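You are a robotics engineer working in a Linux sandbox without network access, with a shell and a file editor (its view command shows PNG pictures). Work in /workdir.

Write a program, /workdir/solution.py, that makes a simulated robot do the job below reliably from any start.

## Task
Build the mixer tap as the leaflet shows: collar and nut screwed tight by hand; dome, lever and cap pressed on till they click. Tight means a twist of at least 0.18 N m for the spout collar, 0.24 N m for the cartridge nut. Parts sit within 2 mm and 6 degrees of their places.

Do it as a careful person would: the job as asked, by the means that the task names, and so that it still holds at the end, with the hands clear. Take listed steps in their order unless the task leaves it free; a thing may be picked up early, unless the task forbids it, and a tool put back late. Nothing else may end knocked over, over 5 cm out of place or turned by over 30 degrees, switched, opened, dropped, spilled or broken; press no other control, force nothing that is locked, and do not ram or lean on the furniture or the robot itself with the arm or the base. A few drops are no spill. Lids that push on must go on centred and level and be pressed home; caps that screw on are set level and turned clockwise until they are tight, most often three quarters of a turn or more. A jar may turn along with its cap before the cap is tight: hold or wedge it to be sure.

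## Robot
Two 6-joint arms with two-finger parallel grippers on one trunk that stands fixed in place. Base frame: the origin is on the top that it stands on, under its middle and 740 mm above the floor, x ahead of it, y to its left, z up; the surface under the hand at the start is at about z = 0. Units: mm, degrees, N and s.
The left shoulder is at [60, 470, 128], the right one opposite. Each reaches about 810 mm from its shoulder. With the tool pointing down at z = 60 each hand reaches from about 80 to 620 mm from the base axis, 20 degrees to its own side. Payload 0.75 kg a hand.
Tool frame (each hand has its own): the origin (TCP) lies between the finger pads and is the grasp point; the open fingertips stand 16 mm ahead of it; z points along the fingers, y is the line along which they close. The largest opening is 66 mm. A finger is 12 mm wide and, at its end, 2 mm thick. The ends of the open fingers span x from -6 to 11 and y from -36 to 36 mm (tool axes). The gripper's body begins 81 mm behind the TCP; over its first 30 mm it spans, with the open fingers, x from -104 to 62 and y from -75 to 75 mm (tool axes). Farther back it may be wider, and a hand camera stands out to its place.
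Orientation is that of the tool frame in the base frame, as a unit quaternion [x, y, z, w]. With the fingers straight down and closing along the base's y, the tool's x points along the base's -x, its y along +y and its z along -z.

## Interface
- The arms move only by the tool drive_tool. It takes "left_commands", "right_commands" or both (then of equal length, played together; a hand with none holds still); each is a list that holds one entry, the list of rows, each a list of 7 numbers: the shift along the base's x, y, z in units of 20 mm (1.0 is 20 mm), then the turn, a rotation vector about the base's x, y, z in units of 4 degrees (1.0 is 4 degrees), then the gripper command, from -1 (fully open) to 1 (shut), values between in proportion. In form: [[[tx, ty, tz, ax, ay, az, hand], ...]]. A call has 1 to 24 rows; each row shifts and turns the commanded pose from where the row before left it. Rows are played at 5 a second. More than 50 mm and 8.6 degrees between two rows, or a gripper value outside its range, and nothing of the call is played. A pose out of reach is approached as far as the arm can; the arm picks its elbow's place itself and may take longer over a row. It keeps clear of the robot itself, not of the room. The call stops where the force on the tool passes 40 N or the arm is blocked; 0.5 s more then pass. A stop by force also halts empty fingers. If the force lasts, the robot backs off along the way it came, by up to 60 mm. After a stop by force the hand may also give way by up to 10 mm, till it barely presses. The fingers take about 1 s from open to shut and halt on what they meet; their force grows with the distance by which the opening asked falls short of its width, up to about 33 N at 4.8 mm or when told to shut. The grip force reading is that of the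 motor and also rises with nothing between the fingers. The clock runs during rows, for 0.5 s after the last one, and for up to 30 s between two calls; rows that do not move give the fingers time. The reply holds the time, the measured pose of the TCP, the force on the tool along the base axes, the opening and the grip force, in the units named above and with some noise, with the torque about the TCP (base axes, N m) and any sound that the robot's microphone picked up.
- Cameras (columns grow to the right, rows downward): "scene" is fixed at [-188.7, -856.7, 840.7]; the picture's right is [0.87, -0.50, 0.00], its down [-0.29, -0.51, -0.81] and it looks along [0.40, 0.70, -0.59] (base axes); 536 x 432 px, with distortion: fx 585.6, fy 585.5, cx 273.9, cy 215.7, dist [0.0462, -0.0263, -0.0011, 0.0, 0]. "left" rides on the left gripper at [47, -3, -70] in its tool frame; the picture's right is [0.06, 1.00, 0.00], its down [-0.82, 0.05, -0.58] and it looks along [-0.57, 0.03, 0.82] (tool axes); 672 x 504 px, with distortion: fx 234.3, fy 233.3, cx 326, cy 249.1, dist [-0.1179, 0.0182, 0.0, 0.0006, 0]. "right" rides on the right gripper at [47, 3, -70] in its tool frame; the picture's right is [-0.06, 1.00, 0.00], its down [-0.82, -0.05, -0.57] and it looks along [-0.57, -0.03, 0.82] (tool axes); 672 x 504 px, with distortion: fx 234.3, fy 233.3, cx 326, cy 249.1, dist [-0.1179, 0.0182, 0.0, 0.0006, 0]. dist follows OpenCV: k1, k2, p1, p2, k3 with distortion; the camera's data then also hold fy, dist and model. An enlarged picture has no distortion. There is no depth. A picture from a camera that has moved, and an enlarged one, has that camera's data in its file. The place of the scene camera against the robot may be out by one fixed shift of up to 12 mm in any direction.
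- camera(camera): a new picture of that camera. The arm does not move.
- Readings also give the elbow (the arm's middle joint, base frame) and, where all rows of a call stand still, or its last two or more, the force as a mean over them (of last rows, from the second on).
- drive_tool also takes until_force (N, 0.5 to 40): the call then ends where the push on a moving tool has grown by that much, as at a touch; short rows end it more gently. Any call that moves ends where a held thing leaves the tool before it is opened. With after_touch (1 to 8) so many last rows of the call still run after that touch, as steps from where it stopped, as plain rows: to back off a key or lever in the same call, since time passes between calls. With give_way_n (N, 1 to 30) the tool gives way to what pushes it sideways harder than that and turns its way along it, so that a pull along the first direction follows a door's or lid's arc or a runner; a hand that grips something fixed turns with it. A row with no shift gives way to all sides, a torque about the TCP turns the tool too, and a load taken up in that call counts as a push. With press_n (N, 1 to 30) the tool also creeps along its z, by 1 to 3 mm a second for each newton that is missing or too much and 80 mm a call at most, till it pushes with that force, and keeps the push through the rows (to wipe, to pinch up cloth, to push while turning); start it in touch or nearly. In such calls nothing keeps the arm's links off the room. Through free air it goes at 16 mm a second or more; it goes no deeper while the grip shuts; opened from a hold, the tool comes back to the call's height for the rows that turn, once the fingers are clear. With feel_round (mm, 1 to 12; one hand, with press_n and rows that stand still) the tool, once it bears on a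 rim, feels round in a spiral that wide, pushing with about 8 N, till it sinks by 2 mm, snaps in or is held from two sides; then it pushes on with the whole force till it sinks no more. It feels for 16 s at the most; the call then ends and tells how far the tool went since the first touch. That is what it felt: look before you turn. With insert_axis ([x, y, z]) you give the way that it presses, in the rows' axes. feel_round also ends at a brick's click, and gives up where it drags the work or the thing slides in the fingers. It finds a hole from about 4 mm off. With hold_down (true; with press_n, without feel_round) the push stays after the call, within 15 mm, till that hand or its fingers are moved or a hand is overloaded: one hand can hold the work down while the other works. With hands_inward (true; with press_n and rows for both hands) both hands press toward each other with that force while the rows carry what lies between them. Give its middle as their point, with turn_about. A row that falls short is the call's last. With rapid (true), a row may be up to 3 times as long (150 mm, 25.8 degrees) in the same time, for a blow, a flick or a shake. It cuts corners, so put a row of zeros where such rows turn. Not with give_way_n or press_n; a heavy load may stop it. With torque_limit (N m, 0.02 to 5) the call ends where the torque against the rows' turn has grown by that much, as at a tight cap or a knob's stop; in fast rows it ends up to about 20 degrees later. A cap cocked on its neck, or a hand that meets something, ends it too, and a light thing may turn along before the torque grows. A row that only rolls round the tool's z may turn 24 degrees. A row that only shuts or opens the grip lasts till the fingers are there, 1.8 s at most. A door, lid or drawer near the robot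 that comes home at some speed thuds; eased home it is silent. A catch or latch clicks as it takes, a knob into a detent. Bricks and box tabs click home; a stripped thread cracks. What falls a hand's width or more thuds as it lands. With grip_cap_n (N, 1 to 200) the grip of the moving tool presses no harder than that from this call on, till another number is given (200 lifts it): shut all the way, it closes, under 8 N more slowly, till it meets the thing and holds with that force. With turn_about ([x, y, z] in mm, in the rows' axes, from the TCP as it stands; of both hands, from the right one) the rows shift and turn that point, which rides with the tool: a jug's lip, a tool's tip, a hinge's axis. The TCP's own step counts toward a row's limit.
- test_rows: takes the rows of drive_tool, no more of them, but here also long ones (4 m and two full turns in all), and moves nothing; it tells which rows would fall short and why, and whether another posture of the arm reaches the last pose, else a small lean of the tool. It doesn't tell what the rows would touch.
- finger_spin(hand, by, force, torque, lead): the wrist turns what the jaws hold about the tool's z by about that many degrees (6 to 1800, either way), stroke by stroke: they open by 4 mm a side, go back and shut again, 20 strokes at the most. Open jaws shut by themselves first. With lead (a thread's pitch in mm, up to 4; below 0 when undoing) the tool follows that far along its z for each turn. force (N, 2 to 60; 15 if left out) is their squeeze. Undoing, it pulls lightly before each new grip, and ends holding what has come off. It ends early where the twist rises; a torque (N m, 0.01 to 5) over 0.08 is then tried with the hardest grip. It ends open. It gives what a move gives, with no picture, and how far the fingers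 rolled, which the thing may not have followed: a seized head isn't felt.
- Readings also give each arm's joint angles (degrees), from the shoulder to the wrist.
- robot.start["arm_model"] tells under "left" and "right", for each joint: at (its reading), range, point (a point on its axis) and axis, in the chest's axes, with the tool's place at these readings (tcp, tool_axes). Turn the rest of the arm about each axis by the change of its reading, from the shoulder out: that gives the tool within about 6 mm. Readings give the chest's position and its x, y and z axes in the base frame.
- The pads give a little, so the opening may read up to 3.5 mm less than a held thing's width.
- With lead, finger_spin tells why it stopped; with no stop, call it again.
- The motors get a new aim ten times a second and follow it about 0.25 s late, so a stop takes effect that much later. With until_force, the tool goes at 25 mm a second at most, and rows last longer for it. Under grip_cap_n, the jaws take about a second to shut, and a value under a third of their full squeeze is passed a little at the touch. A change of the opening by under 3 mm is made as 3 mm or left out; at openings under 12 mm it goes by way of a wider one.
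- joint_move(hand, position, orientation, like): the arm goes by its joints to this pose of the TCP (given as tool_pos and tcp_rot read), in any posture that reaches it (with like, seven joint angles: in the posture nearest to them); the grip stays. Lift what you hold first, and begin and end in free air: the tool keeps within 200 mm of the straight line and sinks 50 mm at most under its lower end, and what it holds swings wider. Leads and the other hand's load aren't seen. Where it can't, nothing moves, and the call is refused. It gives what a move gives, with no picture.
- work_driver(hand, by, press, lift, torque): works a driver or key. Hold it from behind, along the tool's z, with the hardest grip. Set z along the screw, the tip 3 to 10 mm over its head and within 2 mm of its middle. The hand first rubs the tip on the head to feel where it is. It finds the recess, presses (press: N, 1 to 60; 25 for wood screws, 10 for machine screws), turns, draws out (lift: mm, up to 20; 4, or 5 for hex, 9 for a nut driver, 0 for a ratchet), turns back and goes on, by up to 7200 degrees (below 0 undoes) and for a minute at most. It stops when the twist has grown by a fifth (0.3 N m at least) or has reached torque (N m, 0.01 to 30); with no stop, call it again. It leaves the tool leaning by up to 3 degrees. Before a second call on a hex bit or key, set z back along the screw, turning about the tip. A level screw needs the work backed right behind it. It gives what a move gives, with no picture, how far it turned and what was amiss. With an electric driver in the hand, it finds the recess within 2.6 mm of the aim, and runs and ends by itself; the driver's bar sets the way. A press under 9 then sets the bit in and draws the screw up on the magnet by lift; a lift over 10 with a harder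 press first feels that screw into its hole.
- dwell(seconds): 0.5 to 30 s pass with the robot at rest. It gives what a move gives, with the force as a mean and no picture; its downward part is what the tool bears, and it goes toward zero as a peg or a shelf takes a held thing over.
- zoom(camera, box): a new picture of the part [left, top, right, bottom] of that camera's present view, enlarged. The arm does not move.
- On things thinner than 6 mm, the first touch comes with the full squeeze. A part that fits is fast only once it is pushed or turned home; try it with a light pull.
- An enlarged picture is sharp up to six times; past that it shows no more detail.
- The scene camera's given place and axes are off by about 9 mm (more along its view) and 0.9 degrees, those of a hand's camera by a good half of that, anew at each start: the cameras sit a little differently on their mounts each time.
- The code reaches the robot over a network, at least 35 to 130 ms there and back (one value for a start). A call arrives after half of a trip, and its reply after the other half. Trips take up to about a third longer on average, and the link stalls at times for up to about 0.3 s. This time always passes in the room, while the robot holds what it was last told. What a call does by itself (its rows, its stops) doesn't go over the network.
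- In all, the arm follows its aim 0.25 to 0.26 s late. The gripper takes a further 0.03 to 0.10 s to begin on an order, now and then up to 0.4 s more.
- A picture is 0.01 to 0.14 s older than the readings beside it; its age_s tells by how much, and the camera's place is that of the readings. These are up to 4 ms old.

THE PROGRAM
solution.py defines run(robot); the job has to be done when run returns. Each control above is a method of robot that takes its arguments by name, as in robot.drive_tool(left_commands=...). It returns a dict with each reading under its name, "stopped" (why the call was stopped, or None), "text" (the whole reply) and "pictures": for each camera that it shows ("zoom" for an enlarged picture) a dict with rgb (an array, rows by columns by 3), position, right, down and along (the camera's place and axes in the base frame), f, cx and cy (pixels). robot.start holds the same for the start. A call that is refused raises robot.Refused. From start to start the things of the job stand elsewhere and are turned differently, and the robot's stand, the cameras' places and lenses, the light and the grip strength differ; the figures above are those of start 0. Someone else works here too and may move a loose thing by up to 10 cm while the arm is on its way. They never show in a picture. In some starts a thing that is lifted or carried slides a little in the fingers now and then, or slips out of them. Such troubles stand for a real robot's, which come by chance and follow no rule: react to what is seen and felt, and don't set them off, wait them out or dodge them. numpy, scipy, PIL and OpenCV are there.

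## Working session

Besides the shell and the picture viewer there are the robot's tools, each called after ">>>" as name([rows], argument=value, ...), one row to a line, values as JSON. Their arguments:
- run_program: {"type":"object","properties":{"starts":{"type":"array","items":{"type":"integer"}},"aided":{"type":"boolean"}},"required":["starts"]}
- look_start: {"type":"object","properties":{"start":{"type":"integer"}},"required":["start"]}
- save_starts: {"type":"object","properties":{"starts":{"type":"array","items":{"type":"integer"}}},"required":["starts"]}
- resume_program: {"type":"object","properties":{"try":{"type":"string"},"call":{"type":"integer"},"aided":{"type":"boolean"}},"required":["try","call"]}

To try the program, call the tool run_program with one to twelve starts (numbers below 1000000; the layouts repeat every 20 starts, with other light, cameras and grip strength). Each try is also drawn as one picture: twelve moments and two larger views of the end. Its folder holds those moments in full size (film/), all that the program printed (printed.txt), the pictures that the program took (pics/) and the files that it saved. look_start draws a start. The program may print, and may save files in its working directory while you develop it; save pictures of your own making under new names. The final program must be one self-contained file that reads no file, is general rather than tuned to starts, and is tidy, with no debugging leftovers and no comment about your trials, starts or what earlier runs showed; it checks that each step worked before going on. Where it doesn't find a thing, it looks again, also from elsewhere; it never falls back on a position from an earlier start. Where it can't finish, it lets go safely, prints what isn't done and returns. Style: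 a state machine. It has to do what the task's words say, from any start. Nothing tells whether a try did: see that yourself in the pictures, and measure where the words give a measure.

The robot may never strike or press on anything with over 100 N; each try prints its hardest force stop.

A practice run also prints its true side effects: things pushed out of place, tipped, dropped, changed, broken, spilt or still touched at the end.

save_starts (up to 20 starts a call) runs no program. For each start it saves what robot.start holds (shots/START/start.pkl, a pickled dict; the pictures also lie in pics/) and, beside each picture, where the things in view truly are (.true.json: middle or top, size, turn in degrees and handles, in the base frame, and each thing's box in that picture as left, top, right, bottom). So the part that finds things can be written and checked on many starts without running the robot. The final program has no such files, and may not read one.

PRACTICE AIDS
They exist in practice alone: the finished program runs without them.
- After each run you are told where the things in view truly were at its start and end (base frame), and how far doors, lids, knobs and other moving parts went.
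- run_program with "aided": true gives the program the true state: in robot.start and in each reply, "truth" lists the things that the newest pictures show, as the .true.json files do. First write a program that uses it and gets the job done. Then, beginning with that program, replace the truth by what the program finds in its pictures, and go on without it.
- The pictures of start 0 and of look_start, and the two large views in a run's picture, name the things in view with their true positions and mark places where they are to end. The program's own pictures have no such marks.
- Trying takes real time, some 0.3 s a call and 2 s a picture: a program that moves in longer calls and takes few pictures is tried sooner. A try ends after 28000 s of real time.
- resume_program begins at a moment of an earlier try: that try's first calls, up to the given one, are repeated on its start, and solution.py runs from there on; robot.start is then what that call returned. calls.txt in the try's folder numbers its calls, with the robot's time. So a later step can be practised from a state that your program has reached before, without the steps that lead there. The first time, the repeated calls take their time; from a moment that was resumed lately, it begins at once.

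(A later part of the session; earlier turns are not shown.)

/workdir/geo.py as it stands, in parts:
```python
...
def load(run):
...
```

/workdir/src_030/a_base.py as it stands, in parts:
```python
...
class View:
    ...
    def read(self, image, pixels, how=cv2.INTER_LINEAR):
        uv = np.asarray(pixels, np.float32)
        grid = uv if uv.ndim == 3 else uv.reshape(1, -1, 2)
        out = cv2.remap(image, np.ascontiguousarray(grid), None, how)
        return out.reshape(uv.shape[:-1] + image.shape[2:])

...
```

>>> run_program(starts=[100,102,104,105,107,108,110,111,112,113,117,119], aided=true)

```text
start 100: the program ran to its end; ended at 1289 s after 643 calls; force stops 0; side effects: none; picture: runs/031_start100/film.png
truly, at the start (base frame, mm): slide ring middle [470.0, 255.0, 27.0], turned 180.0 degrees; tap spout middle [416.0, 155.0, 52.0], turned -90.0 degrees; slide ring middle [380.0, 255.0, 27.0], turned 180.0 degrees; tap cartridge middle [479.0, -133.0, 54.0], turned 5.0 degrees; spout collar middle [261.0, 224.0, 19.0], turned 115.0 degrees; cartridge nut middle [420.0, -175.0, 23.0], turned -90.0 degrees; dome cover middle [488.0, -208.0, 22.0], turned -101.0 degrees; tap lever middle [447.0, -275.0, 32.0], turned -90.0 degrees; lever cap middle [330.0, -265.0, 26.0], turned -90.0 degrees; tap body middle [370.0, -15.0, 87.0], turned -90.0 degrees; tap parts board middle [370.0, -15.0, 31.0], turned -90.0 degrees; mixer tap leaflet middle [672.0, -90.0, 133.0], turned -93.0 degrees
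truly, at the end (base frame, mm): slide ring middle [352.0, -38.0, 93.0], turned 102.0 degrees; tap spout middle [278.0, -29.0, 136.0], turned -97.0 degrees; slide ring middle [351.0, -38.0, 146.0], turned 42.0 degrees; tap cartridge middle [352.0, -38.0, 157.0], turned -95.0 degrees; spout collar middle [352.0, -38.0, 156.0], turned 41.0 degrees; cartridge nut middle [352.0, -38.0, 164.0], turned -49.0 degrees; dome cover middle [352.0, -38.0, 173.0], turned -90.0 degrees; tap lever middle [310.0, -35.0, 204.0], turned -95.0 degrees; lever cap middle [352.0, -38.0, 212.0], turned -109.0 degrees; tap body middle [352.0, -38.0, 87.0], turned -93.0 degrees; tap parts board middle [369.0, -16.0, 31.0], turned -90.0 degrees; orange t-shirt middle [672.0, -434.0, 44.0], its own corners (two of the hem, then the upper outer ends) [[680.0, -527.0, 3.0], [654.0, -423.0, 2.0], [801.0, -514.0, 12.0], [613.0, -502.0, 1.0]], the middle of its top edge [704.0, -323.0, 5.0], 12% lying open
spout, insert: it does not go down
The tap is built.

start 102: the program ran to its end; ended at 1410 s after 772 calls; force stops 0; side effects: none; picture: runs/031_start102/film.png
truly, at the start (base frame, mm): slide ring middle [470.0, 255.0, 27.0], turned 180.0 degrees; tap spout middle [416.0, 155.0, 52.0], turned -90.0 degrees; slide ring middle [380.0, 255.0, 27.0], turned 180.0 degrees; tap cartridge middle [521.0, 68.0, 54.0], turned 40.0 degrees; spout collar middle [205.0, 202.0, 17.0], turned -40.0 degrees; cartridge nut middle [420.0, -211.0, 23.0], turned 131.0 degrees; dome cover middle [528.0, -195.0, 22.0], turned -160.0 degrees; tap lever middle [447.0, -275.0, 32.0], turned -90.0 degrees; lever cap middle [330.0, -265.0, 26.0], turned -90.0 degrees; tap body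 middle [370.0, -15.0, 87.0], turned -90.0 degrees; tap parts board middle [370.0, -15.0, 31.0], turned -90.0 degrees; mixer tap leaflet middle [690.0, -10.0, 133.0], turned -88.0 degrees
truly, at the end (base frame, mm): slide ring middle [369.0, -14.0, 93.0], turned 96.0 degrees; tap spout middle [294.0, -9.0, 136.0], turned -94.0 degrees; slide ring middle [368.0, -14.0, 146.0], turned 86.0 degrees; tap cartridge middle [368.0, -15.0, 157.0], turned -89.0 degrees; spout collar middle [368.0, -14.0, 156.0], turned 88.0 degrees; dome cover middle [368.0, -14.0, 173.0], turned -160.0 degrees; tap lever middle [326.0, -15.0, 204.0], turned -89.0 degrees; lever cap middle [368.0, -15.0, 212.0], turned -132.0 degrees; tap body middle [368.0, -14.0, 87.0], turned -90.0 degrees; tap parts board middle [370.0, -15.0, 31.0], turned -90.0 degrees; orange t-shirt middle [672.0, -434.0, 44.0], its own corners (two of the hem, then the upper outer ends) [[680.0, -527.0, 3.0], [654.0, -423.0, 2.0], [801.0, -514.0, 12.0], [613.0, -502.0, 1.0]], the middle of its top edge [704.0, -323.0, 5.0], 12% lying open
lower slide ring, insert: it does not go down
lower slide ring, insert: it has caught at the rim
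spout, insert: it does not go down
lever, grasp: the right arm can't reach along its way
lever, insert: it has caught at the rim
lever, insert: it has caught at the rim
lever, insert: it has caught at the rim
lever, insert: the hand does not settle over the tap
lever, insert: it has caught at the rim
The tap is built.

start 104: the program ran to its end; ended at 1108 s after 535 calls; force stops 0; side effects: none; picture: runs/031_start104/film.png
truly, at the start (base frame, mm): slide ring middle [470.0, 255.0, 27.0], turned 180.0 degrees; tap spout middle [416.0, 155.0, 52.0], turned -90.0 degrees; slide ring middle [380.0, 255.0, 27.0], turned 180.0 degrees; tap cartridge middle [340.0, -175.0, 56.0], turned -90.0 degrees; spout collar middle [195.0, 209.0, 15.0], turned -99.0 degrees; cartridge nut middle [420.0, -175.0, 23.0], turned -90.0 degrees; dome cover middle [512.0, -4.0, 22.0], turned 78.0 degrees; tap lever middle [447.0, -275.0, 32.0], turned -90.0 degrees; lever cap middle [330.0, -265.0, 26.0], turned -90.0 degrees; tap body middle [370.0, -15.0, 87.0], turned -90.0 degrees; tap parts board middle [370.0, -15.0, 31.0], turned -90.0 degrees; mixer tap leaflet middle [658.0, 11.0, 133.0], turned -89.0 degrees
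truly, at the end (base frame, mm): slide ring middle [370.0, -13.0, 93.0], turned 106.0 degrees; tap spout middle [296.0, -8.0, 136.0], turned -94.0 degrees; slide ring middle [369.0, -14.0, 146.0], turned 64.0 degrees; tap cartridge middle [369.0, -13.0, 157.0], turned -90.0 degrees; spout collar middle [370.0, -13.0, 156.0], turned 15.0 degrees; cartridge nut middle [370.0, -13.0, 164.0], turned -119.0 degrees; dome cover middle [514.0, -5.0, 22.0], turned 76.0 degrees; tap lever middle [447.0, -275.0, 31.0], turned -90.0 degrees; lever cap middle [330.0, -265.0, 26.0], turned -90.0 degrees; tap body middle [370.0, -13.0, 87.0], turned -90.0 degrees; tap parts board middle [370.0, -15.0, 31.0], turned -90.0 degrees; orange t-shirt middle [672.0, -434.0, 44.0], its own corners (two of the hem, then the upper outer ends) [[680.0, -527.0, 3.0], [654.0, -423.0, 2.0], [801.0, -514.0, 12.0], [613.0, -502.0, 1.0]], the middle of its top edge [704.0, -323.0, 5.0], 12% lying open
lower slide ring, insert: it does not go down
spout, insert: it does not go down
dome, bring: the left arm finds no free way
dome, bring: the left arm finds no free way
dome, bring: the left arm finds no free way
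dome, bring: the left arm finds no free way
dome, bring: the left arm finds no free way
dome, bring: the left arm finds no free way
dome, bring: the left arm finds no free way
dome, bring: the left arm finds no free way
dome, bring: the left arm finds no free way
dome, bring: the left arm finds no free way
dome, bring: the left arm finds no free way
dome, bring: the left arm finds no free way
dome, bring: the left arm finds no free way
dome, bring: the left arm finds no free way
dome, bring: the left arm finds no free way
dome, bring: the left arm finds no free way
dome, bring: the left arm finds no free way
dome, bring: the left arm finds no free way
dome, bring: the left arm finds no free way
dome, bring: the left arm finds no free way
Not done: dome, lever, cap, the spout's direction

start 105: the program ran to its end; ended at 784 s after 496 calls; force stops 0; side effects: none; picture: runs/031_start105/film.png
truly, at the start (base frame, mm): slide ring middle [470.0, 205.0, 27.0], turned 180.0 degrees; tap spout middle [416.0, 105.0, 52.0], turned -90.0 degrees; slide ring middle [380.0, 205.0, 27.0], turned 180.0 degrees; tap cartridge middle [596.0, -263.0, 17.0], turned 91.0 degrees; spout collar middle [170.0, 71.0, 7.0], turned -57.0 degrees; cartridge nut middle [510.0, -129.0, 23.0], turned -177.0 degrees; dome cover middle [399.0, -193.0, 22.0], turned -83.0 degrees; tap lever middle [447.0, -325.0, 32.0], turned -90.0 degrees; lever cap middle [330.0, -315.0, 26.0], turned -90.0 degrees; tap body middle [370.0, -65.0, 87.0], turned -90.0 degrees; tap parts board middle [370.0, -65.0, 31.0], turned -90.0 degrees; mixer tap leaflet middle [694.0, 30.0, 133.0], turned -96.0 degrees
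truly, at the end (base frame, mm): slide ring middle [367.0, -57.0, 93.0], turned 113.0 degrees; tap spout middle [313.0, 158.0, 38.0], turned -138.0 degrees; slide ring middle [380.0, 205.0, 27.0], turned 180.0 degrees; tap cartridge middle [596.0, -263.0, 17.0], turned 91.0 degrees; spout collar middle [170.0, 71.0, 7.0], turned -57.0 degrees; cartridge nut middle [510.0, -129.0, 23.0], turned -177.0 degrees; dome cover middle [399.0, -193.0, 22.0], turned -83.0 degrees; tap lever middle [447.0, -325.0, 31.0], turned -90.0 degrees; lever cap middle [330.0, -315.0, 26.0], turned -90.0 degrees; tap body middle [367.0, -58.0, 87.0], turned -89.0 degrees; tap parts board middle [370.0, -65.0, 31.0], turned -90.0 degrees
spout, insert: it does not go down
spout, insert: it does not go down
spout, insert: it does not go down
spout, insert: it does not go down
spout, insert: it does not go down
spout, insert: it does not go down
spout, insert: it does not go down
spout, insert: it does not go down
spout, insert: it does not go down
spout, insert: it does not go down
spout, insert: it does not go down
spout, insert: it does not go down
spout, insert: it does not go down
Not done: spout, upper slide ring, collar, cartridge, nut, dome, lever, cap, the spout's direction

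start 107: the program ran to its end; ended at 1540 s after 709 calls; force stops 0; side effects: none; picture: runs/031_start107/film.png
truly, at the start (base frame, mm): slide ring middle [470.0, 255.0, 27.0], turned 180.0 degrees; tap spout middle [416.0, 155.0, 52.0], turned -90.0 degrees; slide ring middle [380.0, 255.0, 27.0], turned 180.0 degrees; tap cartridge middle [585.0, -49.0, 35.0], turned 137.0 degrees; spout collar middle [212.0, 221.0, 19.0], turned 177.0 degrees; cartridge nut middle [391.0, -165.0, 23.0], turned 39.0 degrees; dome cover middle [535.0, -162.0, 21.0], turned -111.0 degrees; tap lever middle [447.0, -275.0, 32.0], turned -90.0 degrees; lever cap middle [330.0, -265.0, 26.0], turned -90.0 degrees; tap body middle [370.0, -15.0, 87.0], turned -90.0 degrees; tap parts board middle [370.0, -15.0, 31.0], turned -90.0 degrees; mixer tap leaflet middle [693.0, -27.0, 133.0], turned -89.0 degrees
truly, at the end (base frame, mm): slide ring middle [378.0, 3.0, 93.0], turned 115.0 degrees; tap spout middle [303.0, 1.0, 136.0], turned -89.0 degrees; slide ring middle [377.0, 3.0, 146.0], turned 66.0 degrees; spout collar middle [377.0, 3.0, 156.0], turned 119.0 degrees; dome cover middle [377.0, 3.0, 173.0], turned -71.0 degrees; tap lever middle [335.0, 3.0, 204.0], turned -90.0 degrees; lever cap middle [377.0, 3.0, 212.0], turned -37.0 degrees; tap body middle [377.0, 3.0, 87.0], turned -89.0 degrees; tap parts board middle [370.0, -14.0, 31.0], turned -90.0 degrees; orange t-shirt middle [672.0, -434.0, 44.0], its own corners (two of the hem, then the upper outer ends) [[680.0, -527.0, 3.0], [654.0, -423.0, 2.0], [801.0, -514.0, 12.0], [613.0, -502.0, 1.0]], the middle of its top edge [704.0, -323.0, 5.0], 12% lying open
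lower slide ring, insert: it does not go down
spout, insert: it does not go down
nut, grasp: it no longer lies as it did
nut, examine: it is not where it was seen
The tap is built.

start 108: the program ran to its end; ended at 1428 s after 718 calls; force stops 0; side effects: none; picture: runs/031_start108/film.png
truly, at the start (base frame, mm): slide ring middle [470.0, 255.0, 27.0], turned 180.0 degrees; tap spout middle [416.0, 155.0, 52.0], turned -90.0 degrees; slide ring middle [380.0, 255.0, 27.0], turned 180.0 degrees; tap cartridge middle [551.0, 23.0, 17.0], turned 5.0 degrees; spout collar middle [187.0, 201.0, 13.0], turned 60.0 degrees; cartridge nut middle [383.0, -160.0, 23.0], turned 69.0 degrees; dome cover middle [524.0, -124.0, 22.0], turned -78.0 degrees; tap lever middle [447.0, -275.0, 32.0], turned -90.0 degrees; lever cap middle [330.0, -265.0, 26.0], turned -90.0 degrees; tap body middle [370.0, -15.0, 87.0], turned -90.0 degrees; tap parts board middle [370.0, -15.0, 31.0], turned -90.0 degrees; mixer tap leaflet middle [690.0, -15.0, 133.0], turned -90.0 degrees
truly, at the end (base frame, mm): slide ring middle [371.0, -12.0, 93.0], turned 104.0 degrees; tap spout middle [296.0, -7.0, 136.0], turned -94.0 degrees; slide ring middle [370.0, -12.0, 146.0], turned 64.0 degrees; tap cartridge middle [370.0, -12.0, 157.0], turned -90.0 degrees; spout collar middle [370.0, -12.0, 156.0], turned 174.0 degrees; cartridge nut middle [370.0, -12.0, 164.0], turned 121.0 degrees; dome cover middle [370.0, -12.0, 173.0], turned -48.0 degrees; tap lever middle [328.0, -12.0, 204.0], turned -90.0 degrees; lever cap middle [370.0, -12.0, 212.0], turned -23.0 degrees; tap body middle [370.0, -12.0, 87.0], turned -90.0 degrees; tap parts board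 middle [369.0, -14.0, 31.0], turned -90.0 degrees; orange t-shirt middle [672.0, -434.0, 44.0], its own corners (two of the hem, then the upper outer ends) [[680.0, -527.0, 3.0], [654.0, -423.0, 2.0], [801.0, -514.0, 12.0], [613.0, -502.0, 1.0]], the middle of its top edge [704.0, -323.0, 5.0], 12% lying open
spout, insert: it does not go down
spout, insert: it does not go down
cap, insert: it has caught at the rim
cap, insert: the hand does not settle over the tap
cap, insert: it has caught at the rim
The tap is built.

start 110: the program ran to its end; ended at 1654 s after 965 calls; force stops 0; side effects: none; picture: runs/031_start110/film.png
truly, at the start (base frame, mm): slide ring middle [470.0, 255.0, 27.0], turned 180.0 degrees; tap spout middle [416.0, 155.0, 52.0], turned -90.0 degrees; slide ring middle [380.0, 255.0, 27.0], turned 180.0 degrees; tap cartridge middle [340.0, -175.0, 56.0], turned -90.0 degrees; spout collar middle [222.0, 200.0, 19.0], turned -28.0 degrees; cartridge nut middle [527.0, -126.0, 23.0], turned -16.0 degrees; dome cover middle [509.0, -17.0, 22.0], turned -90.0 degrees; tap lever middle [447.0, -275.0, 32.0], turned -90.0 degrees; lever cap middle [330.0, -265.0, 26.0], turned -90.0 degrees; tap body middle [370.0, -15.0, 87.0], turned -90.0 degrees; tap parts board middle [370.0, -15.0, 31.0], turned -90.0 degrees; mixer tap leaflet middle [678.0, 34.0, 133.0], turned -93.0 degrees
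truly, at the end (base frame, mm): slide ring middle [364.0, -13.0, 93.0], turned 106.0 degrees; tap spout middle [290.0, -7.0, 136.0], turned -95.0 degrees; slide ring middle [363.0, -13.0, 146.0], turned 85.0 degrees; tap cartridge middle [364.0, -14.0, 157.0], turned -90.0 degrees; spout collar middle [364.0, -13.0, 156.0], turned -90.0 degrees; cartridge nut middle [364.0, -13.0, 164.0], turned 5.0 degrees; dome cover middle [364.0, -13.0, 173.0], turned -61.0 degrees; tap lever middle [322.0, -13.0, 204.0], turned -90.0 degrees; lever cap middle [364.0, -14.0, 212.0], turned -27.0 degrees; tap body middle [364.0, -13.0, 87.0], turned -91.0 degrees; tap parts board middle [369.0, -15.0, 31.0], turned -90.0 degrees
lower slide ring, insert: it does not go down
spout, insert: it does not go down
spout, insert: it does not go down
spout, insert: it does not go down
spout, insert: it does not go down
spout, insert: it does not go down
spout, insert: it does not go down
spout, insert: it does not go down
spout, insert: it does not go down
spout, insert: it does not go down
spout, insert: it does not go down
spout, insert: it does not go down
lever, insert: it has caught at the rim
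lever, insert: it has caught at the rim
The tap is built.

start 111: the program ran to its end; ended at 1360 s after 632 calls; force stops 0; side effects: none; picture: runs/031_start111/film.png
truly, at the start (base frame, mm): slide ring middle [470.0, 255.0, 27.0], turned 180.0 degrees; tap spout middle [416.0, 155.0, 52.0], turned -90.0 degrees; slide ring middle [380.0, 255.0, 27.0], turned 180.0 degrees; tap cartridge middle [340.0, -175.0, 56.0], turned -90.0 degrees; spout collar middle [285.0, 258.0, 19.0], turned 78.0 degrees; cartridge nut middle [469.0, -146.0, 23.0], turned 95.0 degrees; dome cover middle [525.0, -44.0, 22.0], turned 72.0 degrees; tap lever middle [601.0, -277.0, 11.0], turned 104.0 degrees; lever cap middle [330.0, -265.0, 26.0], turned -90.0 degrees; tap body middle [370.0, -15.0, 87.0], turned -90.0 degrees; tap parts board middle [370.0, -15.0, 31.0], turned -90.0 degrees; mixer tap leaflet middle [687.0, -1.0, 133.0], turned -88.0 degrees
truly, at the end (base frame, mm): slide ring middle [369.0, -19.0, 93.0], turned -178.0 degrees; tap spout middle [294.0, -12.0, 136.0], turned -95.0 degrees; slide ring middle [368.0, -19.0, 146.0], turned 171.0 degrees; tap cartridge middle [368.0, -19.0, 157.0], turned -91.0 degrees; spout collar middle [368.0, -19.0, 156.0], turned 120.0 degrees; dome cover middle [368.0, -19.0, 173.0], turned 90.0 degrees; tap lever middle [326.0, -18.0, 204.0], turned -92.0 degrees; lever cap middle [368.0, -19.0, 212.0], turned -36.0 degrees; tap body middle [368.0, -19.0, 87.0], turned -91.0 degrees; tap parts board middle [370.0, -15.0, 31.0], turned -90.0 degrees; orange t-shirt middle [672.0, -434.0, 44.0], its own corners (two of the hem, then the upper outer ends) [[680.0, -527.0, 3.0], [654.0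, -423.0, 2.0], [801.0, -514.0, 12.0], [613.0, -502.0, 1.0]], the middle of its top edge [704.0, -323.0, 5.0], 12% lying open
nut, bring: the right arm stopped: stopped in row 1 (right hand): the held thing left the tool; the commanded pose is now the measured one
nut, examine: it is not where it was seen
The tap is built.

start 112: the program ran to its end; ended at 1296 s after 634 calls; force stops 0; side effects: none; picture: runs/031_start112/film.png
truly, at the start (base frame, mm): slide ring middle [470.0, 255.0, 27.0], turned 180.0 degrees; tap spout middle [416.0, 155.0, 52.0], turned -90.0 degrees; slide ring middle [380.0, 255.0, 27.0], turned 180.0 degrees; tap cartridge middle [362.0, -212.0, 54.0], turned -148.0 degrees; spout collar middle [203.0, 148.0, 17.0], turned 13.0 degrees; cartridge nut middle [496.0, -92.0, 23.0], turned -19.0 degrees; dome cover middle [543.0, -208.0, 18.0], turned 159.0 degrees; tap lever middle [447.0, -275.0, 32.0], turned -90.0 degrees; lever cap middle [330.0, -265.0, 26.0], turned -90.0 degrees; tap body middle [370.0, -15.0, 87.0], turned -90.0 degrees; tap parts board middle [370.0, -15.0, 31.0], turned -90.0 degrees; mixer tap leaflet middle [690.0, -15.0, 133.0], turned -90.0 degrees
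truly, at the end (base frame, mm): slide ring middle [374.0, -9.0, 93.0], turned 95.0 degrees; tap spout middle [300.0, -7.0, 136.0], turned -91.0 degrees; slide ring middle [373.0, -9.0, 146.0], turned 88.0 degrees; tap cartridge middle [373.0, -8.0, 157.0], turned -91.0 degrees; spout collar middle [373.0, -8.0, 156.0], turned 124.0 degrees; dome cover middle [373.0, -8.0, 173.0], turned -159.0 degrees; tap lever middle [331.0, -8.0, 204.0], turned -90.0 degrees; lever cap middle [373.0, -8.0, 212.0], turned -131.0 degrees; tap body middle [373.0, -8.0, 87.0], turned -90.0 degrees; tap parts board middle [370.0, -14.0, 31.0], turned -90.0 degrees; orange t-shirt middle [672.0, -434.0, 44.0], its own corners (two of the hem, then the upper outer ends) [[680.0, -527.0, 3.0], [654.0, -423.0, 2.0], [801.0, -514.0, 12.0], [613.0, -502.0, 1.0]], the middle of its top edge [704.0, -323.0, 5.0], 12% lying open
lower slide ring, insert: it does not go down
lever, insert: it has caught at the rim
lever, insert: it has caught at the rim
The tap is built.

start 113: the program ran to its end; ended at 1541 s after 850 calls; force stops 0; side effects: none; picture: runs/031_start113/film.png
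truly, at the start (base frame, mm): slide ring middle [470.0, 255.0, 27.0], turned 180.0 degrees; tap spout middle [416.0, 155.0, 52.0], turned -90.0 degrees; slide ring middle [380.0, 255.0, 27.0], turned 180.0 degrees; tap cartridge middle [340.0, -175.0, 56.0], turned -90.0 degrees; spout collar middle [202.0, 233.0, 16.0], turned 42.0 degrees; cartridge nut middle [420.0, -175.0, 23.0], turned -90.0 degrees; dome cover middle [499.0, -140.0, 22.0], turned -11.0 degrees; tap lever middle [447.0, -275.0, 32.0], turned -90.0 degrees; lever cap middle [330.0, -265.0, 26.0], turned -90.0 degrees; tap body middle [370.0, -15.0, 87.0], turned -90.0 degrees; tap parts board middle [370.0, -15.0, 31.0], turned -90.0 degrees
truly, at the end (base frame, mm): slide ring middle [373.0, -5.0, 93.0], turned -171.0 degrees; tap spout middle [298.0, 0.0, 136.0], turned -94.0 degrees; slide ring middle [372.0, -5.0, 146.0], turned 176.0 degrees; tap cartridge middle [372.0, -5.0, 157.0], turned -93.0 degrees; spout collar middle [372.0, -5.0, 156.0], turned 152.0 degrees; cartridge nut middle [372.0, -5.0, 164.0], turned -140.0 degrees; dome cover middle [372.0, -5.0, 173.0], turned 15.0 degrees; tap lever middle [330.0, -4.0, 204.0], turned -92.0 degrees; lever cap middle [372.0, -5.0, 212.0], turned -155.0 degrees; tap body middle [372.0, -5.0, 87.0], turned -91.0 degrees; tap parts board middle [370.0, -14.0, 31.0], turned -90.0 degrees; orange t-shirt middle [672.0, -434.0, 44.0], its own corners (two of the hem, then the upper outer ends) [[680.0, -527.0, 3.0], [654.0, -423.0, 2.0], [801.0, -514.0, 12.0], [613.0, -502.0, 1.0]], the middle of its top edge [704.0, -323.0, 5.0], 12% lying open
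lower slide ring, insert: it does not go down
lower slide ring, inspect: it does not sit on the tap as it should
lower slide ring, insert: it does not go down
spout, insert: it does not go down
spout, insert: it does not go down
spout, insert: it does not go down
lever, insert: it has caught at the rim
lever, insert: it has caught at the rim
The tap is built.

start 117: the program ran to its end; ended at 1271 s after 701 calls; force stops 0; side effects: none; picture: runs/031_start117/film.png
truly, at the start (base frame, mm): slide ring middle [470.0, 205.0, 27.0], turned 180.0 degrees; tap spout middle [416.0, 105.0, 52.0], turned -90.0 degrees; slide ring middle [380.0, 205.0, 27.0], turned 180.0 degrees; tap cartridge middle [619.0, -202.0, 18.0], turned 85.0 degrees; spout collar middle [186.0, 125.0, 13.0], turned -111.0 degrees; cartridge nut middle [413.0, -270.0, 23.0], turned 174.0 degrees; dome cover middle [508.0, -120.0, 22.0], turned -14.0 degrees; tap lever middle [447.0, -325.0, 32.0], turned -90.0 degrees; lever cap middle [330.0, -315.0, 26.0], turned -90.0 degrees; tap body middle [370.0, -65.0, 87.0], turned -90.0 degrees; tap parts board middle [370.0, -65.0, 31.0], turned -90.0 degrees; mixer tap leaflet middle [683.0, 50.0, 133.0], turned -85.0 degrees
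truly, at the end (base frame, mm): slide ring middle [365.0, -58.0, 93.0], turned -150.0 degrees; tap spout middle [291.0, -55.0, 136.0], turned -92.0 degrees; slide ring middle [364.0, -58.0, 146.0], turned -161.0 degrees; tap cartridge middle [619.0, -202.0, 18.0], turned 85.0 degrees; spout collar middle [365.0, -58.0, 156.0], turned 180.0 degrees; cartridge nut middle [413.0, -270.0, 23.0], turned 174.0 degrees; dome cover middle [508.0, -120.0, 22.0], turned -14.0 degrees; tap lever middle [447.0, -325.0, 31.0], turned -90.0 degrees; lever cap middle [330.0, -315.0, 26.0], turned -90.0 degrees; tap body middle [365.0, -58.0, 87.0], turned -89.0 degrees; tap parts board middle [370.0, -65.0, 31.0], turned -90.0 degrees
lower slide ring, insert: it does not go down
spout, insert: it does not go down
spout, insert: it does not go down
spout, insert: it has caught at the rim
spout, insert: it does not go down
spout, insert: it does not go down
spout, insert: it does not go down
spout, insert: it does not go down
spout, insert: it does not go down
spout, insert: it does not go down
spout, insert: it does not go down
spout, insert: it does not go down
spout, insert: it does not go down
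cartridge, grasp: no hand can take it as it lies
cartridge, grasp: no hand can take it as it lies
cartridge, grasp: no hand can take it as it lies
cartridge, grasp: no hand can take it as it lies
cartridge, grasp: no hand can take it as it lies
cartridge, grasp: no hand can take it as it lies
cartridge, grasp: no hand can take it as it lies
cartridge, grasp: no hand can take it as it lies
cartridge, grasp: no hand can take it as it lies
cartridge, grasp: no hand can take it as it lies
cartridge, grasp: no hand can take it as it lies
cartridge, grasp: no hand can take it as it lies
cartridge, grasp: no hand can take it as it lies
cartridge, grasp: no hand can take it as it lies
Not done: cartridge, nut, dome, lever, cap, the spout's direction

start 119: the program ran to its end; ended at 1614 s after 874 calls; force stops 0; side effects: none; picture: runs/031_start119/film.png
truly, at the start (base frame, mm): slide ring middle [470.0, 205.0, 27.0], turned 180.0 degrees; tap spout middle [416.0, 105.0, 52.0], turned -90.0 degrees; slide ring middle [380.0, 205.0, 27.0], turned 180.0 degrees; tap cartridge middle [424.0, -238.0, 54.0], turned -167.0 degrees; spout collar middle [268.0, 197.0, 19.0], turned 13.0 degrees; cartridge nut middle [507.0, -104.0, 23.0], turned -46.0 degrees; dome cover middle [498.0, -251.0, 22.0], turned -124.0 degrees; tap lever middle [447.0, -325.0, 32.0], turned -90.0 degrees; lever cap middle [330.0, -315.0, 26.0], turned -90.0 degrees; tap body middle [370.0, -65.0, 87.0], turned -90.0 degrees; tap parts board middle [370.0, -65.0, 31.0], turned -90.0 degrees; mixer tap leaflet middle [688.0, -68.0, 133.0], turned -91.0 degrees
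truly, at the end (base frame, mm): slide ring middle [361.0, -55.0, 93.0], turned 90.0 degrees; tap spout middle [286.0, -51.0, 136.0], turned -93.0 degrees; slide ring middle [359.0, -55.0, 146.0], turned 87.0 degrees; tap cartridge middle [360.0, -55.0, 157.0], turned -94.0 degrees; spout collar middle [360.0, -55.0, 156.0], turned -54.0 degrees; cartridge nut middle [360.0, -55.0, 164.0], turned -41.0 degrees; dome cover middle [360.0, -55.0, 173.0], turned -104.0 degrees; tap lever middle [318.0, -53.0, 204.0], turned -93.0 degrees; lever cap middle [360.0, -55.0, 212.0], turned -85.0 degrees; tap body middle [360.0, -55.0, 87.0], turned -90.0 degrees; tap parts board middle [369.0, -64.0, 31.0], turned -90.0 degrees
lower slide ring, insert: it does not go down
spout, insert: it does not go down
spout, insert: it does not go down
spout, insert: it does not go down
spout, insert: it does not go down
spout, insert: it does not go down
spout, insert: it does not go down
spout, insert: it does not go down
spout, insert: it does not go down
spout, insert: it does not go down
spout, insert: it does not go down
The tap is built.
```

```bash
cd /workdir; tail -qn1 runs/031_start*/log.txt | tr '\n' ' '; for s in 105 110; do echo == $s; awk '/STATE insert lower/{f=1} f{print} /STATE recover spout/{if(++n>=2)exit}' runs/031_start$s/log.txt | grep "sink\|down\|STATE insert\|part\|hover" | cut -c1-130 | head -70; done
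```

```text
real 5016 cpu 292 real 5781 cpu 321 real 4654 cpu 265 real 3776 cpu 213 real 5588 cpu 373 real 5433 cpu 300 real 6901 cpu 315 real 5324 cpu 338 real 5036 cpu 297 real 6049 cpu 303 real 5069 cpu 332 real 6426 cpu 326 == 105
STATE insert lower slide ring left call 69 t 206.5 real 900
   hover [ -0.44   1.04 163.91] [ 1.8 -4.6  1.3]
        sink [ -0.23   0.6  162.34] 1.9 [ 2.3 -2.8  0.7]
        sink [ -0.43   0.38 159.15] 1.7 [ 3.  -5.3  0.9]
        sink [ -0.48   0.37 158.61] 4.2 [ 1.9 -3.8  1.7]
        sink [ -0.25   0.27 156.04] 4.6 [ 2.2 -4.7  1.4]
   part [ -0.29   0.   155.57] tilt 1.3 yaw -67.6 truth d [ 0.3  0.9 -0.1] tilt 1 yaw -158.0 open 50.3
        sink [ -0.18   0.12 151.6 ] 1.5 [ 2.3 -5.   1.7]
        sink [ -0.32  -0.01 147.03] 5.0 [ 1.8 -2.8  0.8]
        sink [ -0.24   0.12 141.56] 7.5 [ 1.3 -2.4  2. ]
        sink [ -0.21   0.16 135.35] 9.3 [ 2.2 -5.   1.8]
        sink [ -0.22   0.1  130.57] 12.5 [ 1.5 -3.1  2.7]
        sink [ -0.32   0.38 122.38] 12.3 [ 1.9 -3.4  1.9]
        sink [ -0.23   0.41 114.57] 12.5 [ 1.9 -4.   2.2]
        sink [ -0.46   0.51 105.31] 11.0 [ 1.2 -1.4  2.1]
        sink [ -0.51   0.65 101.58] 10.5 [ 1.4 -3.   1.5]
        sink [-0.42  0.44 98.87] 10.7 [ 0.9 -2.4  1.9]
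   down [-0.38  0.35 96.38] 2.4 [ 0.9 -2.4  1.9]
   part [-0.51  0.58 90.92] tilt 1.1 yaw -0.0 truth d [ 0.5  0.4 -0.4] tilt 0 yaw -158.0 open 65.9
   part [121.08 169.4   14.73] tilt 2.4 yaw 0.1 truth d [ 0.2  0.6 -1.4] tilt 2 yaw 0.0 open 65.9
   at part [ 0.52 -0.3  -0.33  0.03  0.09 -0.11] [ 0.  -0.5  2.8]
   part [120.98 170.34  67.  ] tilt 1.8 yaw -1.5 truth d [-1.1 -0.9 -0.5] tilt 2 yaw -1.0 open 51.1
   part [  3.49  -2.94 166.44] tilt 2.0 yaw 0.7 truth d [-0.1 -0.4 -0.7] tilt 3 yaw 2.0 open 50.7
STATE insert spout left call 117 t 284.2 real 1308
   hover [  0.25   0.6  165.58] [ 3.4 -5.1 -1.5]
        sink [ -0.22   0.55 159.4 ] 0 [ 5.2 -7.7 -1.6]
        sink [ -0.36   0.67 157.95] 1.6 [ 4.1 -5.9 -1.9]
        sink [ -0.21   0.63 154.6 ] 1.2 [ 3.6 -5.4 -3.1]
   part [ -0.62   0.56 154.88] tilt 0.5 yaw 2.4 truth d [-0.  -1.1 -0.9] tilt 1 yaw 3.0 open 50.7
        sink [ -0.71   0.2  190.58] 1.2 [ 4.7 -6.2 -0.7]
        sink [ -0.63   0.29 182.04] 0.7 [ 4.8 -6.8 -1.5]
        sink [ -0.78   0.44 175.26] 1.9 [ 4.9 -8.3 -2. ]
        sink [ -0.5    0.4  167.98] 2.6 [ 5.9 -8.7 -0.9]
        sink [ -0.4    0.55 162.84] 5.5 [ 4.9 -8.1 -0.8]
        sink [ -0.55   0.87 156.32] 6.9 [ 5.2 -8.9 -0.7]
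        sink [ -0.87   0.92 152.08] 10.7 [ 3.3 -5.7  0.3]
        sink [ -0.9    0.86 148.6 ] 14.8 [ 2.6 -3.2  1.6]
   down [ -0.53   0.32 106.11] 0.9 [ 2.6 -3.2  1.6]
SETBACK spout insert it does not go down
   part [  2.43   1.41 169.91] tilt 0.9 yaw 2.2 truth d [ 0.7 -1.3 -0.6] tilt 1 yaw 3.0 open 50.7
   part [  1.33  -0.91 171.75] tilt 0.6 yaw 1.4 truth d [ 0.3 -0.9 -0.3] tilt 1 yaw 3.0 open 50.7
STATE insert spout left call 147 t 322.1 real 1562
   hover [  0.46   1.73 163.98] [ 3.5 -4.9 -0.6]
        sink [ -0.46   0.9  160.71] 0.2 [ 5.1 -5.9 -0.4]
        sink [ -0.4    0.65 158.16] 0.7 [ 4.9 -6.9 -0.7]
        sink [ -0.13   0.7  155.63] 1.1 [ 5.  -8.2 -1.8]
   part [ -0.61   0.58 155.72] tilt 0.8 yaw 2.8 truth d [ 0.6 -1.6 -0.6] tilt 1 yaw 4.0 open 50.7
        sink [ -1.24   0.13 191.55] 1.3 [ 4.5 -6.  -1.8]
        sink [ -1.21   0.17 186.42] 4.2 [ 3.5 -3.9 -2.1]
        sink [ -1.39   0.39 178.74] 4.5 [ 3.3 -6.  -1.5]
        sink [ -0.79   0.39 173.38] 7.2 [ 3.2 -3.8 -1.3]
        sink [ -0.69   0.48 167.28] 9.1 [ 2.2 -3.7 -1. ]
        sink [ -0.66   0.26 162.6 ] 12.4 [ 1.4 -2.5  1.7]
        sink [ -0.67   0.12 158.09] 15.9 [ 1.2 -1.7  4.2]
   down [  0.06  -0.46 115.6 ] 1.3 [ 1.2 -1.7  4.2]
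SETBACK spout insert it does not go down
== 110
STATE insert lower slide ring left call 69 t 205.8 real 909
   hover [ -0.52   0.31 166.1 ] [ 3.7 -5.7  0.7]
        sink [ -0.65   0.93 161.83] 0.3 [ 3.9 -4.9  1. ]
        sink [ -0.79   0.51 161.07] 2.5 [ 3.8 -5.6  1.8]
        sink [ -0.72   0.53 158.94] 3.4 [ 4.6 -5.   1.1]
        sink [ -0.65   0.55 156.33] 3.8 [ 4.1 -5.3  1.7]
   part [ -0.31   0.61 156.33] tilt 1.0 yaw -69.9 truth d [ 0.3 -0.7  0.2] tilt 0 yaw -160.0 open 50.2
        sink [ -0.43   0.63 152.4 ] 1.6 [ 3.1 -5.8  1.1]
        sink [ -0.54   0.47 146.08] 3.2 [ 3.3 -6.7  1.6]
        sink [ -0.53   0.41 139.41] 4.6 [ 5.  -6.1  1.3]
        sink [ -0.48   0.56 134.  ] 7.2 [ 4.3 -6.5  2.3]
        sink [ -0.62   0.4  128.62] 9.8 [ 3.2 -4.9  2.3]
        sink [ -0.68   0.48 123.82] 13.0 [ 2.7 -3.1  1.9]
        sink [ -0.67   0.55 118.67] 15.8 [ 2.  -3.7  2.6]
   down [ -0.61   0.44 116.17] 2.8 [ 2.  -3.7  2.6]
SETBACK lower slide ring insert it does not go down
   part [  0.85  -0.14 173.48] tilt 2.1 yaw -70.3 truth d [0.2 0.1 0. ] tilt 2 yaw -160.0 open 50.2
   part [  0.96  -0.66 176.59] tilt 0.4 yaw -70.1 truth d [ 0.1 -0.4 -0.1] tilt 0 yaw -160.0 open 50.2
STATE insert lower slide ring left call 91 t 234.7 real 1097
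   hover [  0.47   1.66 165.93] [ 3.6 -6.3  1.6]
        sink [ -0.76   1.49 161.88] 0.4 [ 3.1 -5.3  0.8]
        sink [ -0.72   1.29 161.36] 2.9 [ 3.9 -6.6  1.9]
        sink [ -0.38   0.66 160.49] 5.0 [ 3.4 -4.8  3.4]
        sink [ -0.37   0.55 160.29] 7.8 [ 3.8 -6.1  3.3]
        sink [ -0.57   0.43 158.55] 9.1 [ 4.5 -6.9  1.7]
        sink [ -0.68   0.53 155.74] 9.3 [ 5.1 -5.5  2.2]
   part [ -0.45   0.5  155.9 ] tilt 2.0 yaw -70.1 truth d [-0.5  0.4 -0.4] tilt 1 yaw -160.0 open 50.2
        sink [ -0.46   0.61 152.11] 1.7 [ 4.5 -6.3  1.8]
        sink [ -0.57   0.56 145.23] 2.8 [ 5.5 -6.2  2.9]
        sink [ -0.63   0.63 139.55] 5.1 [ 4.3 -6.2  2.2]
        sink [ -0.86   0.91 132.98] 6.6 [ 4.5 -5.   2.4]
        sink [ -0.97   1.03 128.88] 10.5 [ 2.8 -2.2  2.6]
        sink [ -1.05   0.89 120.05] 9.6 [ 1.2 -2.4  2.5]
        sink [ -1.05   0.74 111.09] 8.7 [ 0.5 -1.3  2.1]
        sink [ -0.93   0.3  104.24] 7.9 [ 0.4 -1.3  1.4]
        sink [ -1.05   0.19 101.14] 7.8 [0.2 0.1 2.2]
        sink [-0.73 -0.29 98.62] 8.3 [-0.5  0.7  5.8]
   down [-0.67 -0.38 96.12] 2.4 [-0.5  0.7  5.8]
   part [-0.25  0.33 91.17] tilt 0.3 yaw 0.0 truth d [ 1.2 -1.3 -0.7] tilt 0 yaw -160.0 open 66.0
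   part [120.77 169.61  13.94] tilt 2.3 yaw 0.2 truth d [ 1.5 -0.6 -0.7] tilt 2 yaw 0.0 open 66.0
   at part [1.06 0.07 0.65 0.12 0.23 0.29] [0.4 0.3 1.1]
   part [119.95 169.69  65.74] tilt 2.0 yaw -0.6 truth d [ 1.  -0.2  1. ] tilt 2 yaw 0.0 open 51.2
   part [  3.13  -0.37 167.66] tilt 1.3 yaw 2.2 truth d [0.4 0.1 0.6] tilt 1 yaw 2.0 open 51.2
STATE insert spout left call 135 t 311.5 real 1503
   hover [ -0.7    0.47 166.03] [ 4.1 -4.2 -2. ]
        sink [ -0.99   0.72 161.28] 0 [ 4.7 -5.5 -1.7]
        sink [ -0.89   0.09 159.38] 1.1 [ 4.  -4.2 -1.9]
        sink [ -0.51   0.27 155.59] 0.3 [ 4.5 -5.9 -2.4]
   part [ -0.85   0.55 155.54] tilt 1.0 yaw 2.0 truth d [ 0.9 -0.4  0.6] tilt 1 yaw 2.0 open 51.2
        sink [ -1.66   0.31 191.46] 1.4 [ 4.2 -4.2 -0.8]
        sink [ -1.75   0.56 184.23] 2.2 [ 5.7 -5.7 -2.8]
        sink [ -1.53   0.45 179.8 ] 5.8 [ 2.7 -3.5 -1.4]
        sink [ -1.41  -0.1  175.11] 9.1 [ 2.1 -2.5 -1.3]
        sink [ -1.56   0.32 169.51] 11.5 [ 1.8 -2.  -1.8]
        sink [ -1.34   0.13 164.64] 14.6 [ 1.3  0.3 -1.2]
   down [ -0.38  -0.01 122.15] 1.3 [ 1.3  0.3 -1.2]
SETBACK spout insert it does not go down
   part [  2.79  -0.11 172.75] tilt 1.9 yaw 1.4 truth d [1.1 0.5 0.8] tilt 2 yaw 1.0 open 51.2
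   part [  2.18   0.68 173.05] tilt 0.4 yaw 2.1 truth d [0.5 0.2 0.4] tilt 0 yaw 2.0 open 51.2
STATE insert spout left call 161 t 344.1 real 1738
   hover [  0.24   0.97 164.22] [ 5.2 -4.4 -2.2]
        sink [  0.18   1.12 161.17] 0.6 [ 5.7 -4.   0. ]
        sink [ -0.41   0.57 158.22] 0.6 [ 5.6 -5.4 -2. ]
        sink [ -0.35   0.9  155.58] 1.0 [ 5.9 -6.7 -1.8]
   part [ -0.53   0.37 155.33] tilt 0.4 yaw 2.0 truth d [0.1 0.5 0.9] tilt 0 yaw 2.0 open 51.2
        sink [ -0.82   0.57 190.13] 0.3 [ 5.9 -5.3 -1.1]
        sink [ -0.9    0.63 183.15] 1.3 [ 5.7 -5.7 -1.3]
        sink [ -0.96   0.4  177.77] 3.9 [ 4.1 -4.8 -2.2]
        sink [ -0.95   0.23 170.37] 4.5 [ 4.4 -6.1 -0.5]
        sink [ -0.84   0.14 165.24] 7.4 [ 4.6 -4.9 -0.5]
```

```bash
cd /workdir && cat > drag.py <<'E'
import pickle,sys,re,glob,collections
import numpy as np
for d in sorted(glob.glob(f'runs/{sys.argv[1]}_start*')):
    log=pickle.load(open(d+'/log.pkl','rb')); txt=open(d+'/log.txt').read()
    st=re.findall(r'STATE (\w+) (.*?) (left|right) call (\d+)',txt); acc=collections.OrderedDict(); last=None; lasti=0; sp=None
    for i,(n,kw,r) in enumerate(log):
        t={x['name']:x for x in r.get('truth') or []}
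        if n in('camera','zoom') and 'tap body' in t:
            p=np.r_[t['tap body']['centre'][:2],t['tap body']['yaw']]
            if last is not None:
                s=[x for x in st if int(x[3])<=(i+lasti)//2][-1]; k=f'{s[0]}:{s[1][:6]}'; acc[k]=acc.get(k,0)+p-last
            last,lasti=p,i
    print(d[-3:],' '.join(f'{k}{v.astype(int).tolist()}'.replace(' ','') for k,v in acc.items() if np.abs(v).max()>=2))
E
python drag.py 031; grep -h "review\|straighten" runs/031_start*/log.txt | grep -v STATE | sed -e "s/'size'[^}]*'yaw'/yaw/g; s/'tilt'[^}]*}//g; s/'name'://g; s/'centre': \[[^]]*\]//g" | cut -c1-170
```

```text
100 screw:collar[-6,-9,-1] screw:nut[-10,-14,-2]
102 insert:spout[-1,2,0]
104 
105 insert:spout[-3,7,1]
107 insert:lower[-1,2,0] screw:nut[9,14,1]
108 insert:spout[-1,2,0] screw:nut[1,3,0]
110 insert:spout[-2,5,0] screw:collar[-2,-2,0]
111 screw:collar[-2,-3,-1]
112 screw:collar[3,4,0] screw:nut[3,3,0]
113 grasp:lower[-2,0,1] screw:collar[4,8,-1] screw:nut[2,4,-1]
117 insert:spout[-4,9,1] screw:collar[-1,-2,0]
119 insert:spout[-5,14,2] screw:collar[-2,-2,-1] screw:nut[-2,-2,-1]
   review 0.5 319 [ 0.15  0.39  0.06  0.48 -0.67 -2.9 ] [{ 'tap spout', , yaw: -97.0, ] [{ 'tap body', , yaw: -93.0, ]
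   review 0.48 318 [ 0.17  0.54 -0.23  0.61 -0.7  -2.92] [{ 'tap spout', , yaw: -94.0, ] [{ 'tap body', , yaw: -90.0, ]
   review 0.49 326 [-0.03 -0.88  0.69 -1.21 -0.8  -3.96] [{ 'tap spout', , yaw: -93.0, ] [{ 'tap body', , yaw: -89.0, ]
   straighten [-0.   -8.36  0.  ] [ 2.  -5.2  0.4] 21.3
   straighten [-0.   -6.63 -0.  ] [-2.3  5.  -4. ] 21.3
   straighten [-0.  -2.6 -0. ] [-4.1  8.8 -3.7] 21.3
   straighten [-0.    0.06 -0.  ] [-4.1 10.1 -3.6] 21.3
   review 0.48 321 [ 0.31 -0.16  0.18 -0.05 -1.26  0.16] [{ 'tap spout', , yaw: -89.0, ] [{ 'tap body', , yaw: -89.0, ]
   review 0.53 320 [ 0.16 -0.1  -0.14  0.27 -0.82 -3.21] [{ 'tap spout', , yaw: -94.0, ] [{ 'tap body', , yaw: -90.0, ]
   review 0.57 318 [ 0.12 -0.07  0.15  0.05 -0.21 -2.81] [{ 'tap spout', , yaw: -95.0, ] [{ 'tap body', , yaw: -91.0, ]
   review 0.55 321 [ 0.26 -0.53  0.41 -0.19 -0.53 -2.91] [{ 'tap spout', , yaw: -95.0, ] [{ 'tap body', , yaw: -91.0, ]
   review 0.51 320 [ 0.34 -0.31 -0.07  0.07 -0.73 -3.67] [{ 'tap spout', , yaw: -95.0, ] [{ 'tap body', , yaw: -90.0, ]
   straighten [ 0.   -7.79  0.  ] [1.  0.7 0.4] 21.2
   straighten [ 0.   -4.04  0.  ] [3.4 7.7 3.1] 21.2
   straighten [ 0.   -1.69  0.  ] [2.9 8.1 3.6] 21.2
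   straighten [ 0.   -0.62  0.  ] [3.5 9.4 3.2] 21.2
   review 0.52 320 [ 0.1   0.22  0.03  0.69 -0.56 -0.31] [{ 'tap spout', , yaw: -91.0, ] [{ 'tap body', , yaw: -90.0, ]
   review 0.56 316 [ 0.52  0.15  0.57  0.35 -0.68 -2.35] [{ 'tap spout', , yaw: -94.0, ] [{ 'tap body', , yaw: -91.0, ]
   review 0.54 320 [-0.01 -0.   -0.18  0.1  -0.51 -2.7 ] [{ 'tap spout', , yaw: -93.0, ] [{ 'tap body', , yaw: -90.0, ]
```

```bash
cd /workdir && for s in 100 102 104 107 108 110 111 112 113 117 119; do python - $s <<'E'
import re,sys
txt=open(f'/workdir/runs/031_start{sys.argv[1]}/log.txt').read()
for blk in re.split(r'(?=STATE )',txt):
    if blk.startswith('STATE screw'):
        rows=re.findall(r'turned (\S+) wound (\S+) \[(.*?)\] F \[(.*?)\] M \[(.*?)\]',blk)
        fast=[r for r in rows if abs(float(r[0]))>15]; slow=[r for r in rows if abs(float(r[0]))<=15]
        tm=re.findall(r'tap moved \[.*?\] (\S+)',blk)
        print(sys.argv[1],blk.split()[2],'fast',' '.join(r[4].split()[2].replace('0.','.') for r in fast),'| slow',' '.join(f"{r[1][-3:]}:{r[4].split()[2].replace('0.','.')}" for r in slow),'| Fz',slow[-1][3].split()[2],'yaw',round(sum(map(float,tm)),1))
E
done
```

```text
100 collar fast .1 .12 .11 .07 .09 .06 .06 .11 .11 | slow 044:-.07 049:.07 055:.11 061:.2 067:.26 069:.27 071:.33 074:.34 077:.35 079:.35 | Fz 12.2 yaw 1.4
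100 nut fast .08 .11 .07 .1 .09 .11 .07 .08 .05 | slow 042:.03 048:.08 054:.07 060:.07 066:.08 071:.07 078:.14 083:.37 085:.37 087:.4 090:.34 | Fz 9.6 yaw 2.0
102 collar fast .1 .1 .07 .06 .06 .08 .1 .09 .08 | slow 040:.01 046:.1 051:.13 057:.21 063:.17 068:.31 071:.32 073:.38 075:.35 | Fz 17.1 yaw 0.2
102 nut fast .14 .06 .08 .08 .11 .06 .1 .06 .09 | slow 041:. 047:.06 053:.05 058:.05 064:.04 071:.05 076:.07 082:.15 088:.28 090:.28 092:.42 094:.56 096:.62 | Fz 13.5 yaw 0.1
104 collar fast .08 .07 .08 .05 .07 .06 .05 .11 .05 | slow 043:-.06 049:.07 055:.11 060:.13 066:.26 068:.3 071:.32 073:.34 076:.33 | Fz 9.1 yaw 0.2
104 nut fast .05 .07 .1 .04 .06 .09 .07 .04 .06 | slow 044:-.04 050:.05 056:.08 062:.07 068:.05 074:.07 079:.24 081:.32 083:.43 085:.53 087:.54 | Fz 13.6 yaw 0.1
107 collar fast .07 .08 .08 .08 .08 .05 .06 .08 .06 | slow 041:-.03 047:.1 053:.16 058:.23 061:.25 063:.25 065:.29 068:.33 071:.36 073:.33 | Fz 8.7 yaw 0.0
107 nut fast .05 .08 .06 .07 .05 .03 .1 .06 .07 | slow 045:-.04 051:.11 057:.09 063:.06 069:.09 075:.13 080:.19 085:.4 087:.43 090:.47 093:.46 | Fz 14.2 yaw -0.8
108 collar fast .08 .04 .1 .08 .06 .09 .05 .06 .08 | slow 043:-.09 050:.1 055:.11 061:.19 066:.28 069:.34 071:.3 074:.36 | Fz 11.5 yaw 0.4
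108 nut fast .07 .1 .08 .09 .11 .07 .03 .05 .06 | slow 044:-.04 050:.1 056:.09 061:.08 068:.09 073:.04 079:.14 084:.32 087:.34 088:.45 091:.6 | Fz 14.9 yaw 0.2
110 collar fast .09 .11 .08 .07 .05 .11 .09 .11 .11 | slow 042:.08 048:.07 054:.12 060:.2 065:.27 067:.25 070:.32 072:.37 074:.33 077:.35 | Fz 11.9 yaw 0.8
110 nut fast .04 .09 .09 .09 .02 .09 .07 .06 .08 | slow 043:.01 049:.01 055:.04 061:.04 067:. 073:.03 078:.07 084:.1 090:.23 091:.37 094:.46 096:.49 | Fz 9.9 yaw 0.6
111 collar fast .07 .1 .08 .11 .11 .11 .07 .07 .08 | slow 040:.02 046:.07 051:.07 057:.17 063:.23 065:.26 068:.31 070:.34 073:.19 079:.28 081:.32 083:.35 086:.35 | Fz 11.3 yaw 0.7
111 nut fast .07 .12 .07 .05 .09 .09 .07 .07 .12 | slow 045:.07 051:.06 058:-.01 063:.05 070:.06 075:.07 081:.11 086:.27 088:.33 091:.38 093:.45 095:.46 | Fz 13.9 yaw 0.5
112 collar fast .09 .1 .06 .09 .09 .09 .07 .12 .13 | slow 048:. 053:.15 059:.22 061:.27 064:.24 066:.28 069:.31 071:.32 073:.37 | Fz 10.7 yaw -0.1
112 nut fast .11 .06 .1 .1 .1 .1 .06 .1 .09 | slow 046:-.05 052:.11 058:.03 064:.07 070:.08 076:.15 081:.29 083:.39 085:.49 087:.51 | Fz 13.5 yaw 0.3
113 collar fast .1 .11 .1 .08 .09 .06 .05 .09 .11 | slow 042:-.09 048:.08 054:.12 059:.2 065:.26 067:.3 069:.29 072:.37 074:.36 | Fz 9.5 yaw 1.1
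113 nut fast .08 .07 .1 .08 .09 .07 .08 .06 .1 | slow 045:-.07 051:.08 057:.06 063:.09 069:. 075:.03 081:.04 087:.04 093:.13 098:.26 100:.33 102:.42 104:.58 106:.67 | Fz 13.1 yaw 0.8
117 collar fast .09 .09 .07 .09 .06 .08 .11 .07 .09 | slow 041:.07 047:.1 053:.11 059:.18 064:.26 067:.33 069:.27 072:.32 073:.35 076:.33 078:.34 | Fz 12.2 yaw 0.6
119 collar fast .07 .12 .07 .12 .12 .09 .07 .13 .08 | slow 041:. 047:.08 053:.06 059:.14 065:.22 067:.21 073:.33 075:.28 077:.29 080:.3 | Fz 12.2 yaw 0.6
119 nut fast .1 .06 .09 .06 .1 .13 .07 .09 .08 | slow 048:-.01 053:.03 060:-.01 066:.03 072:.07 078:.08 083:.2 089:.21 094:.31 096:.48 098:.51 | Fz 10. yaw 1.0
```

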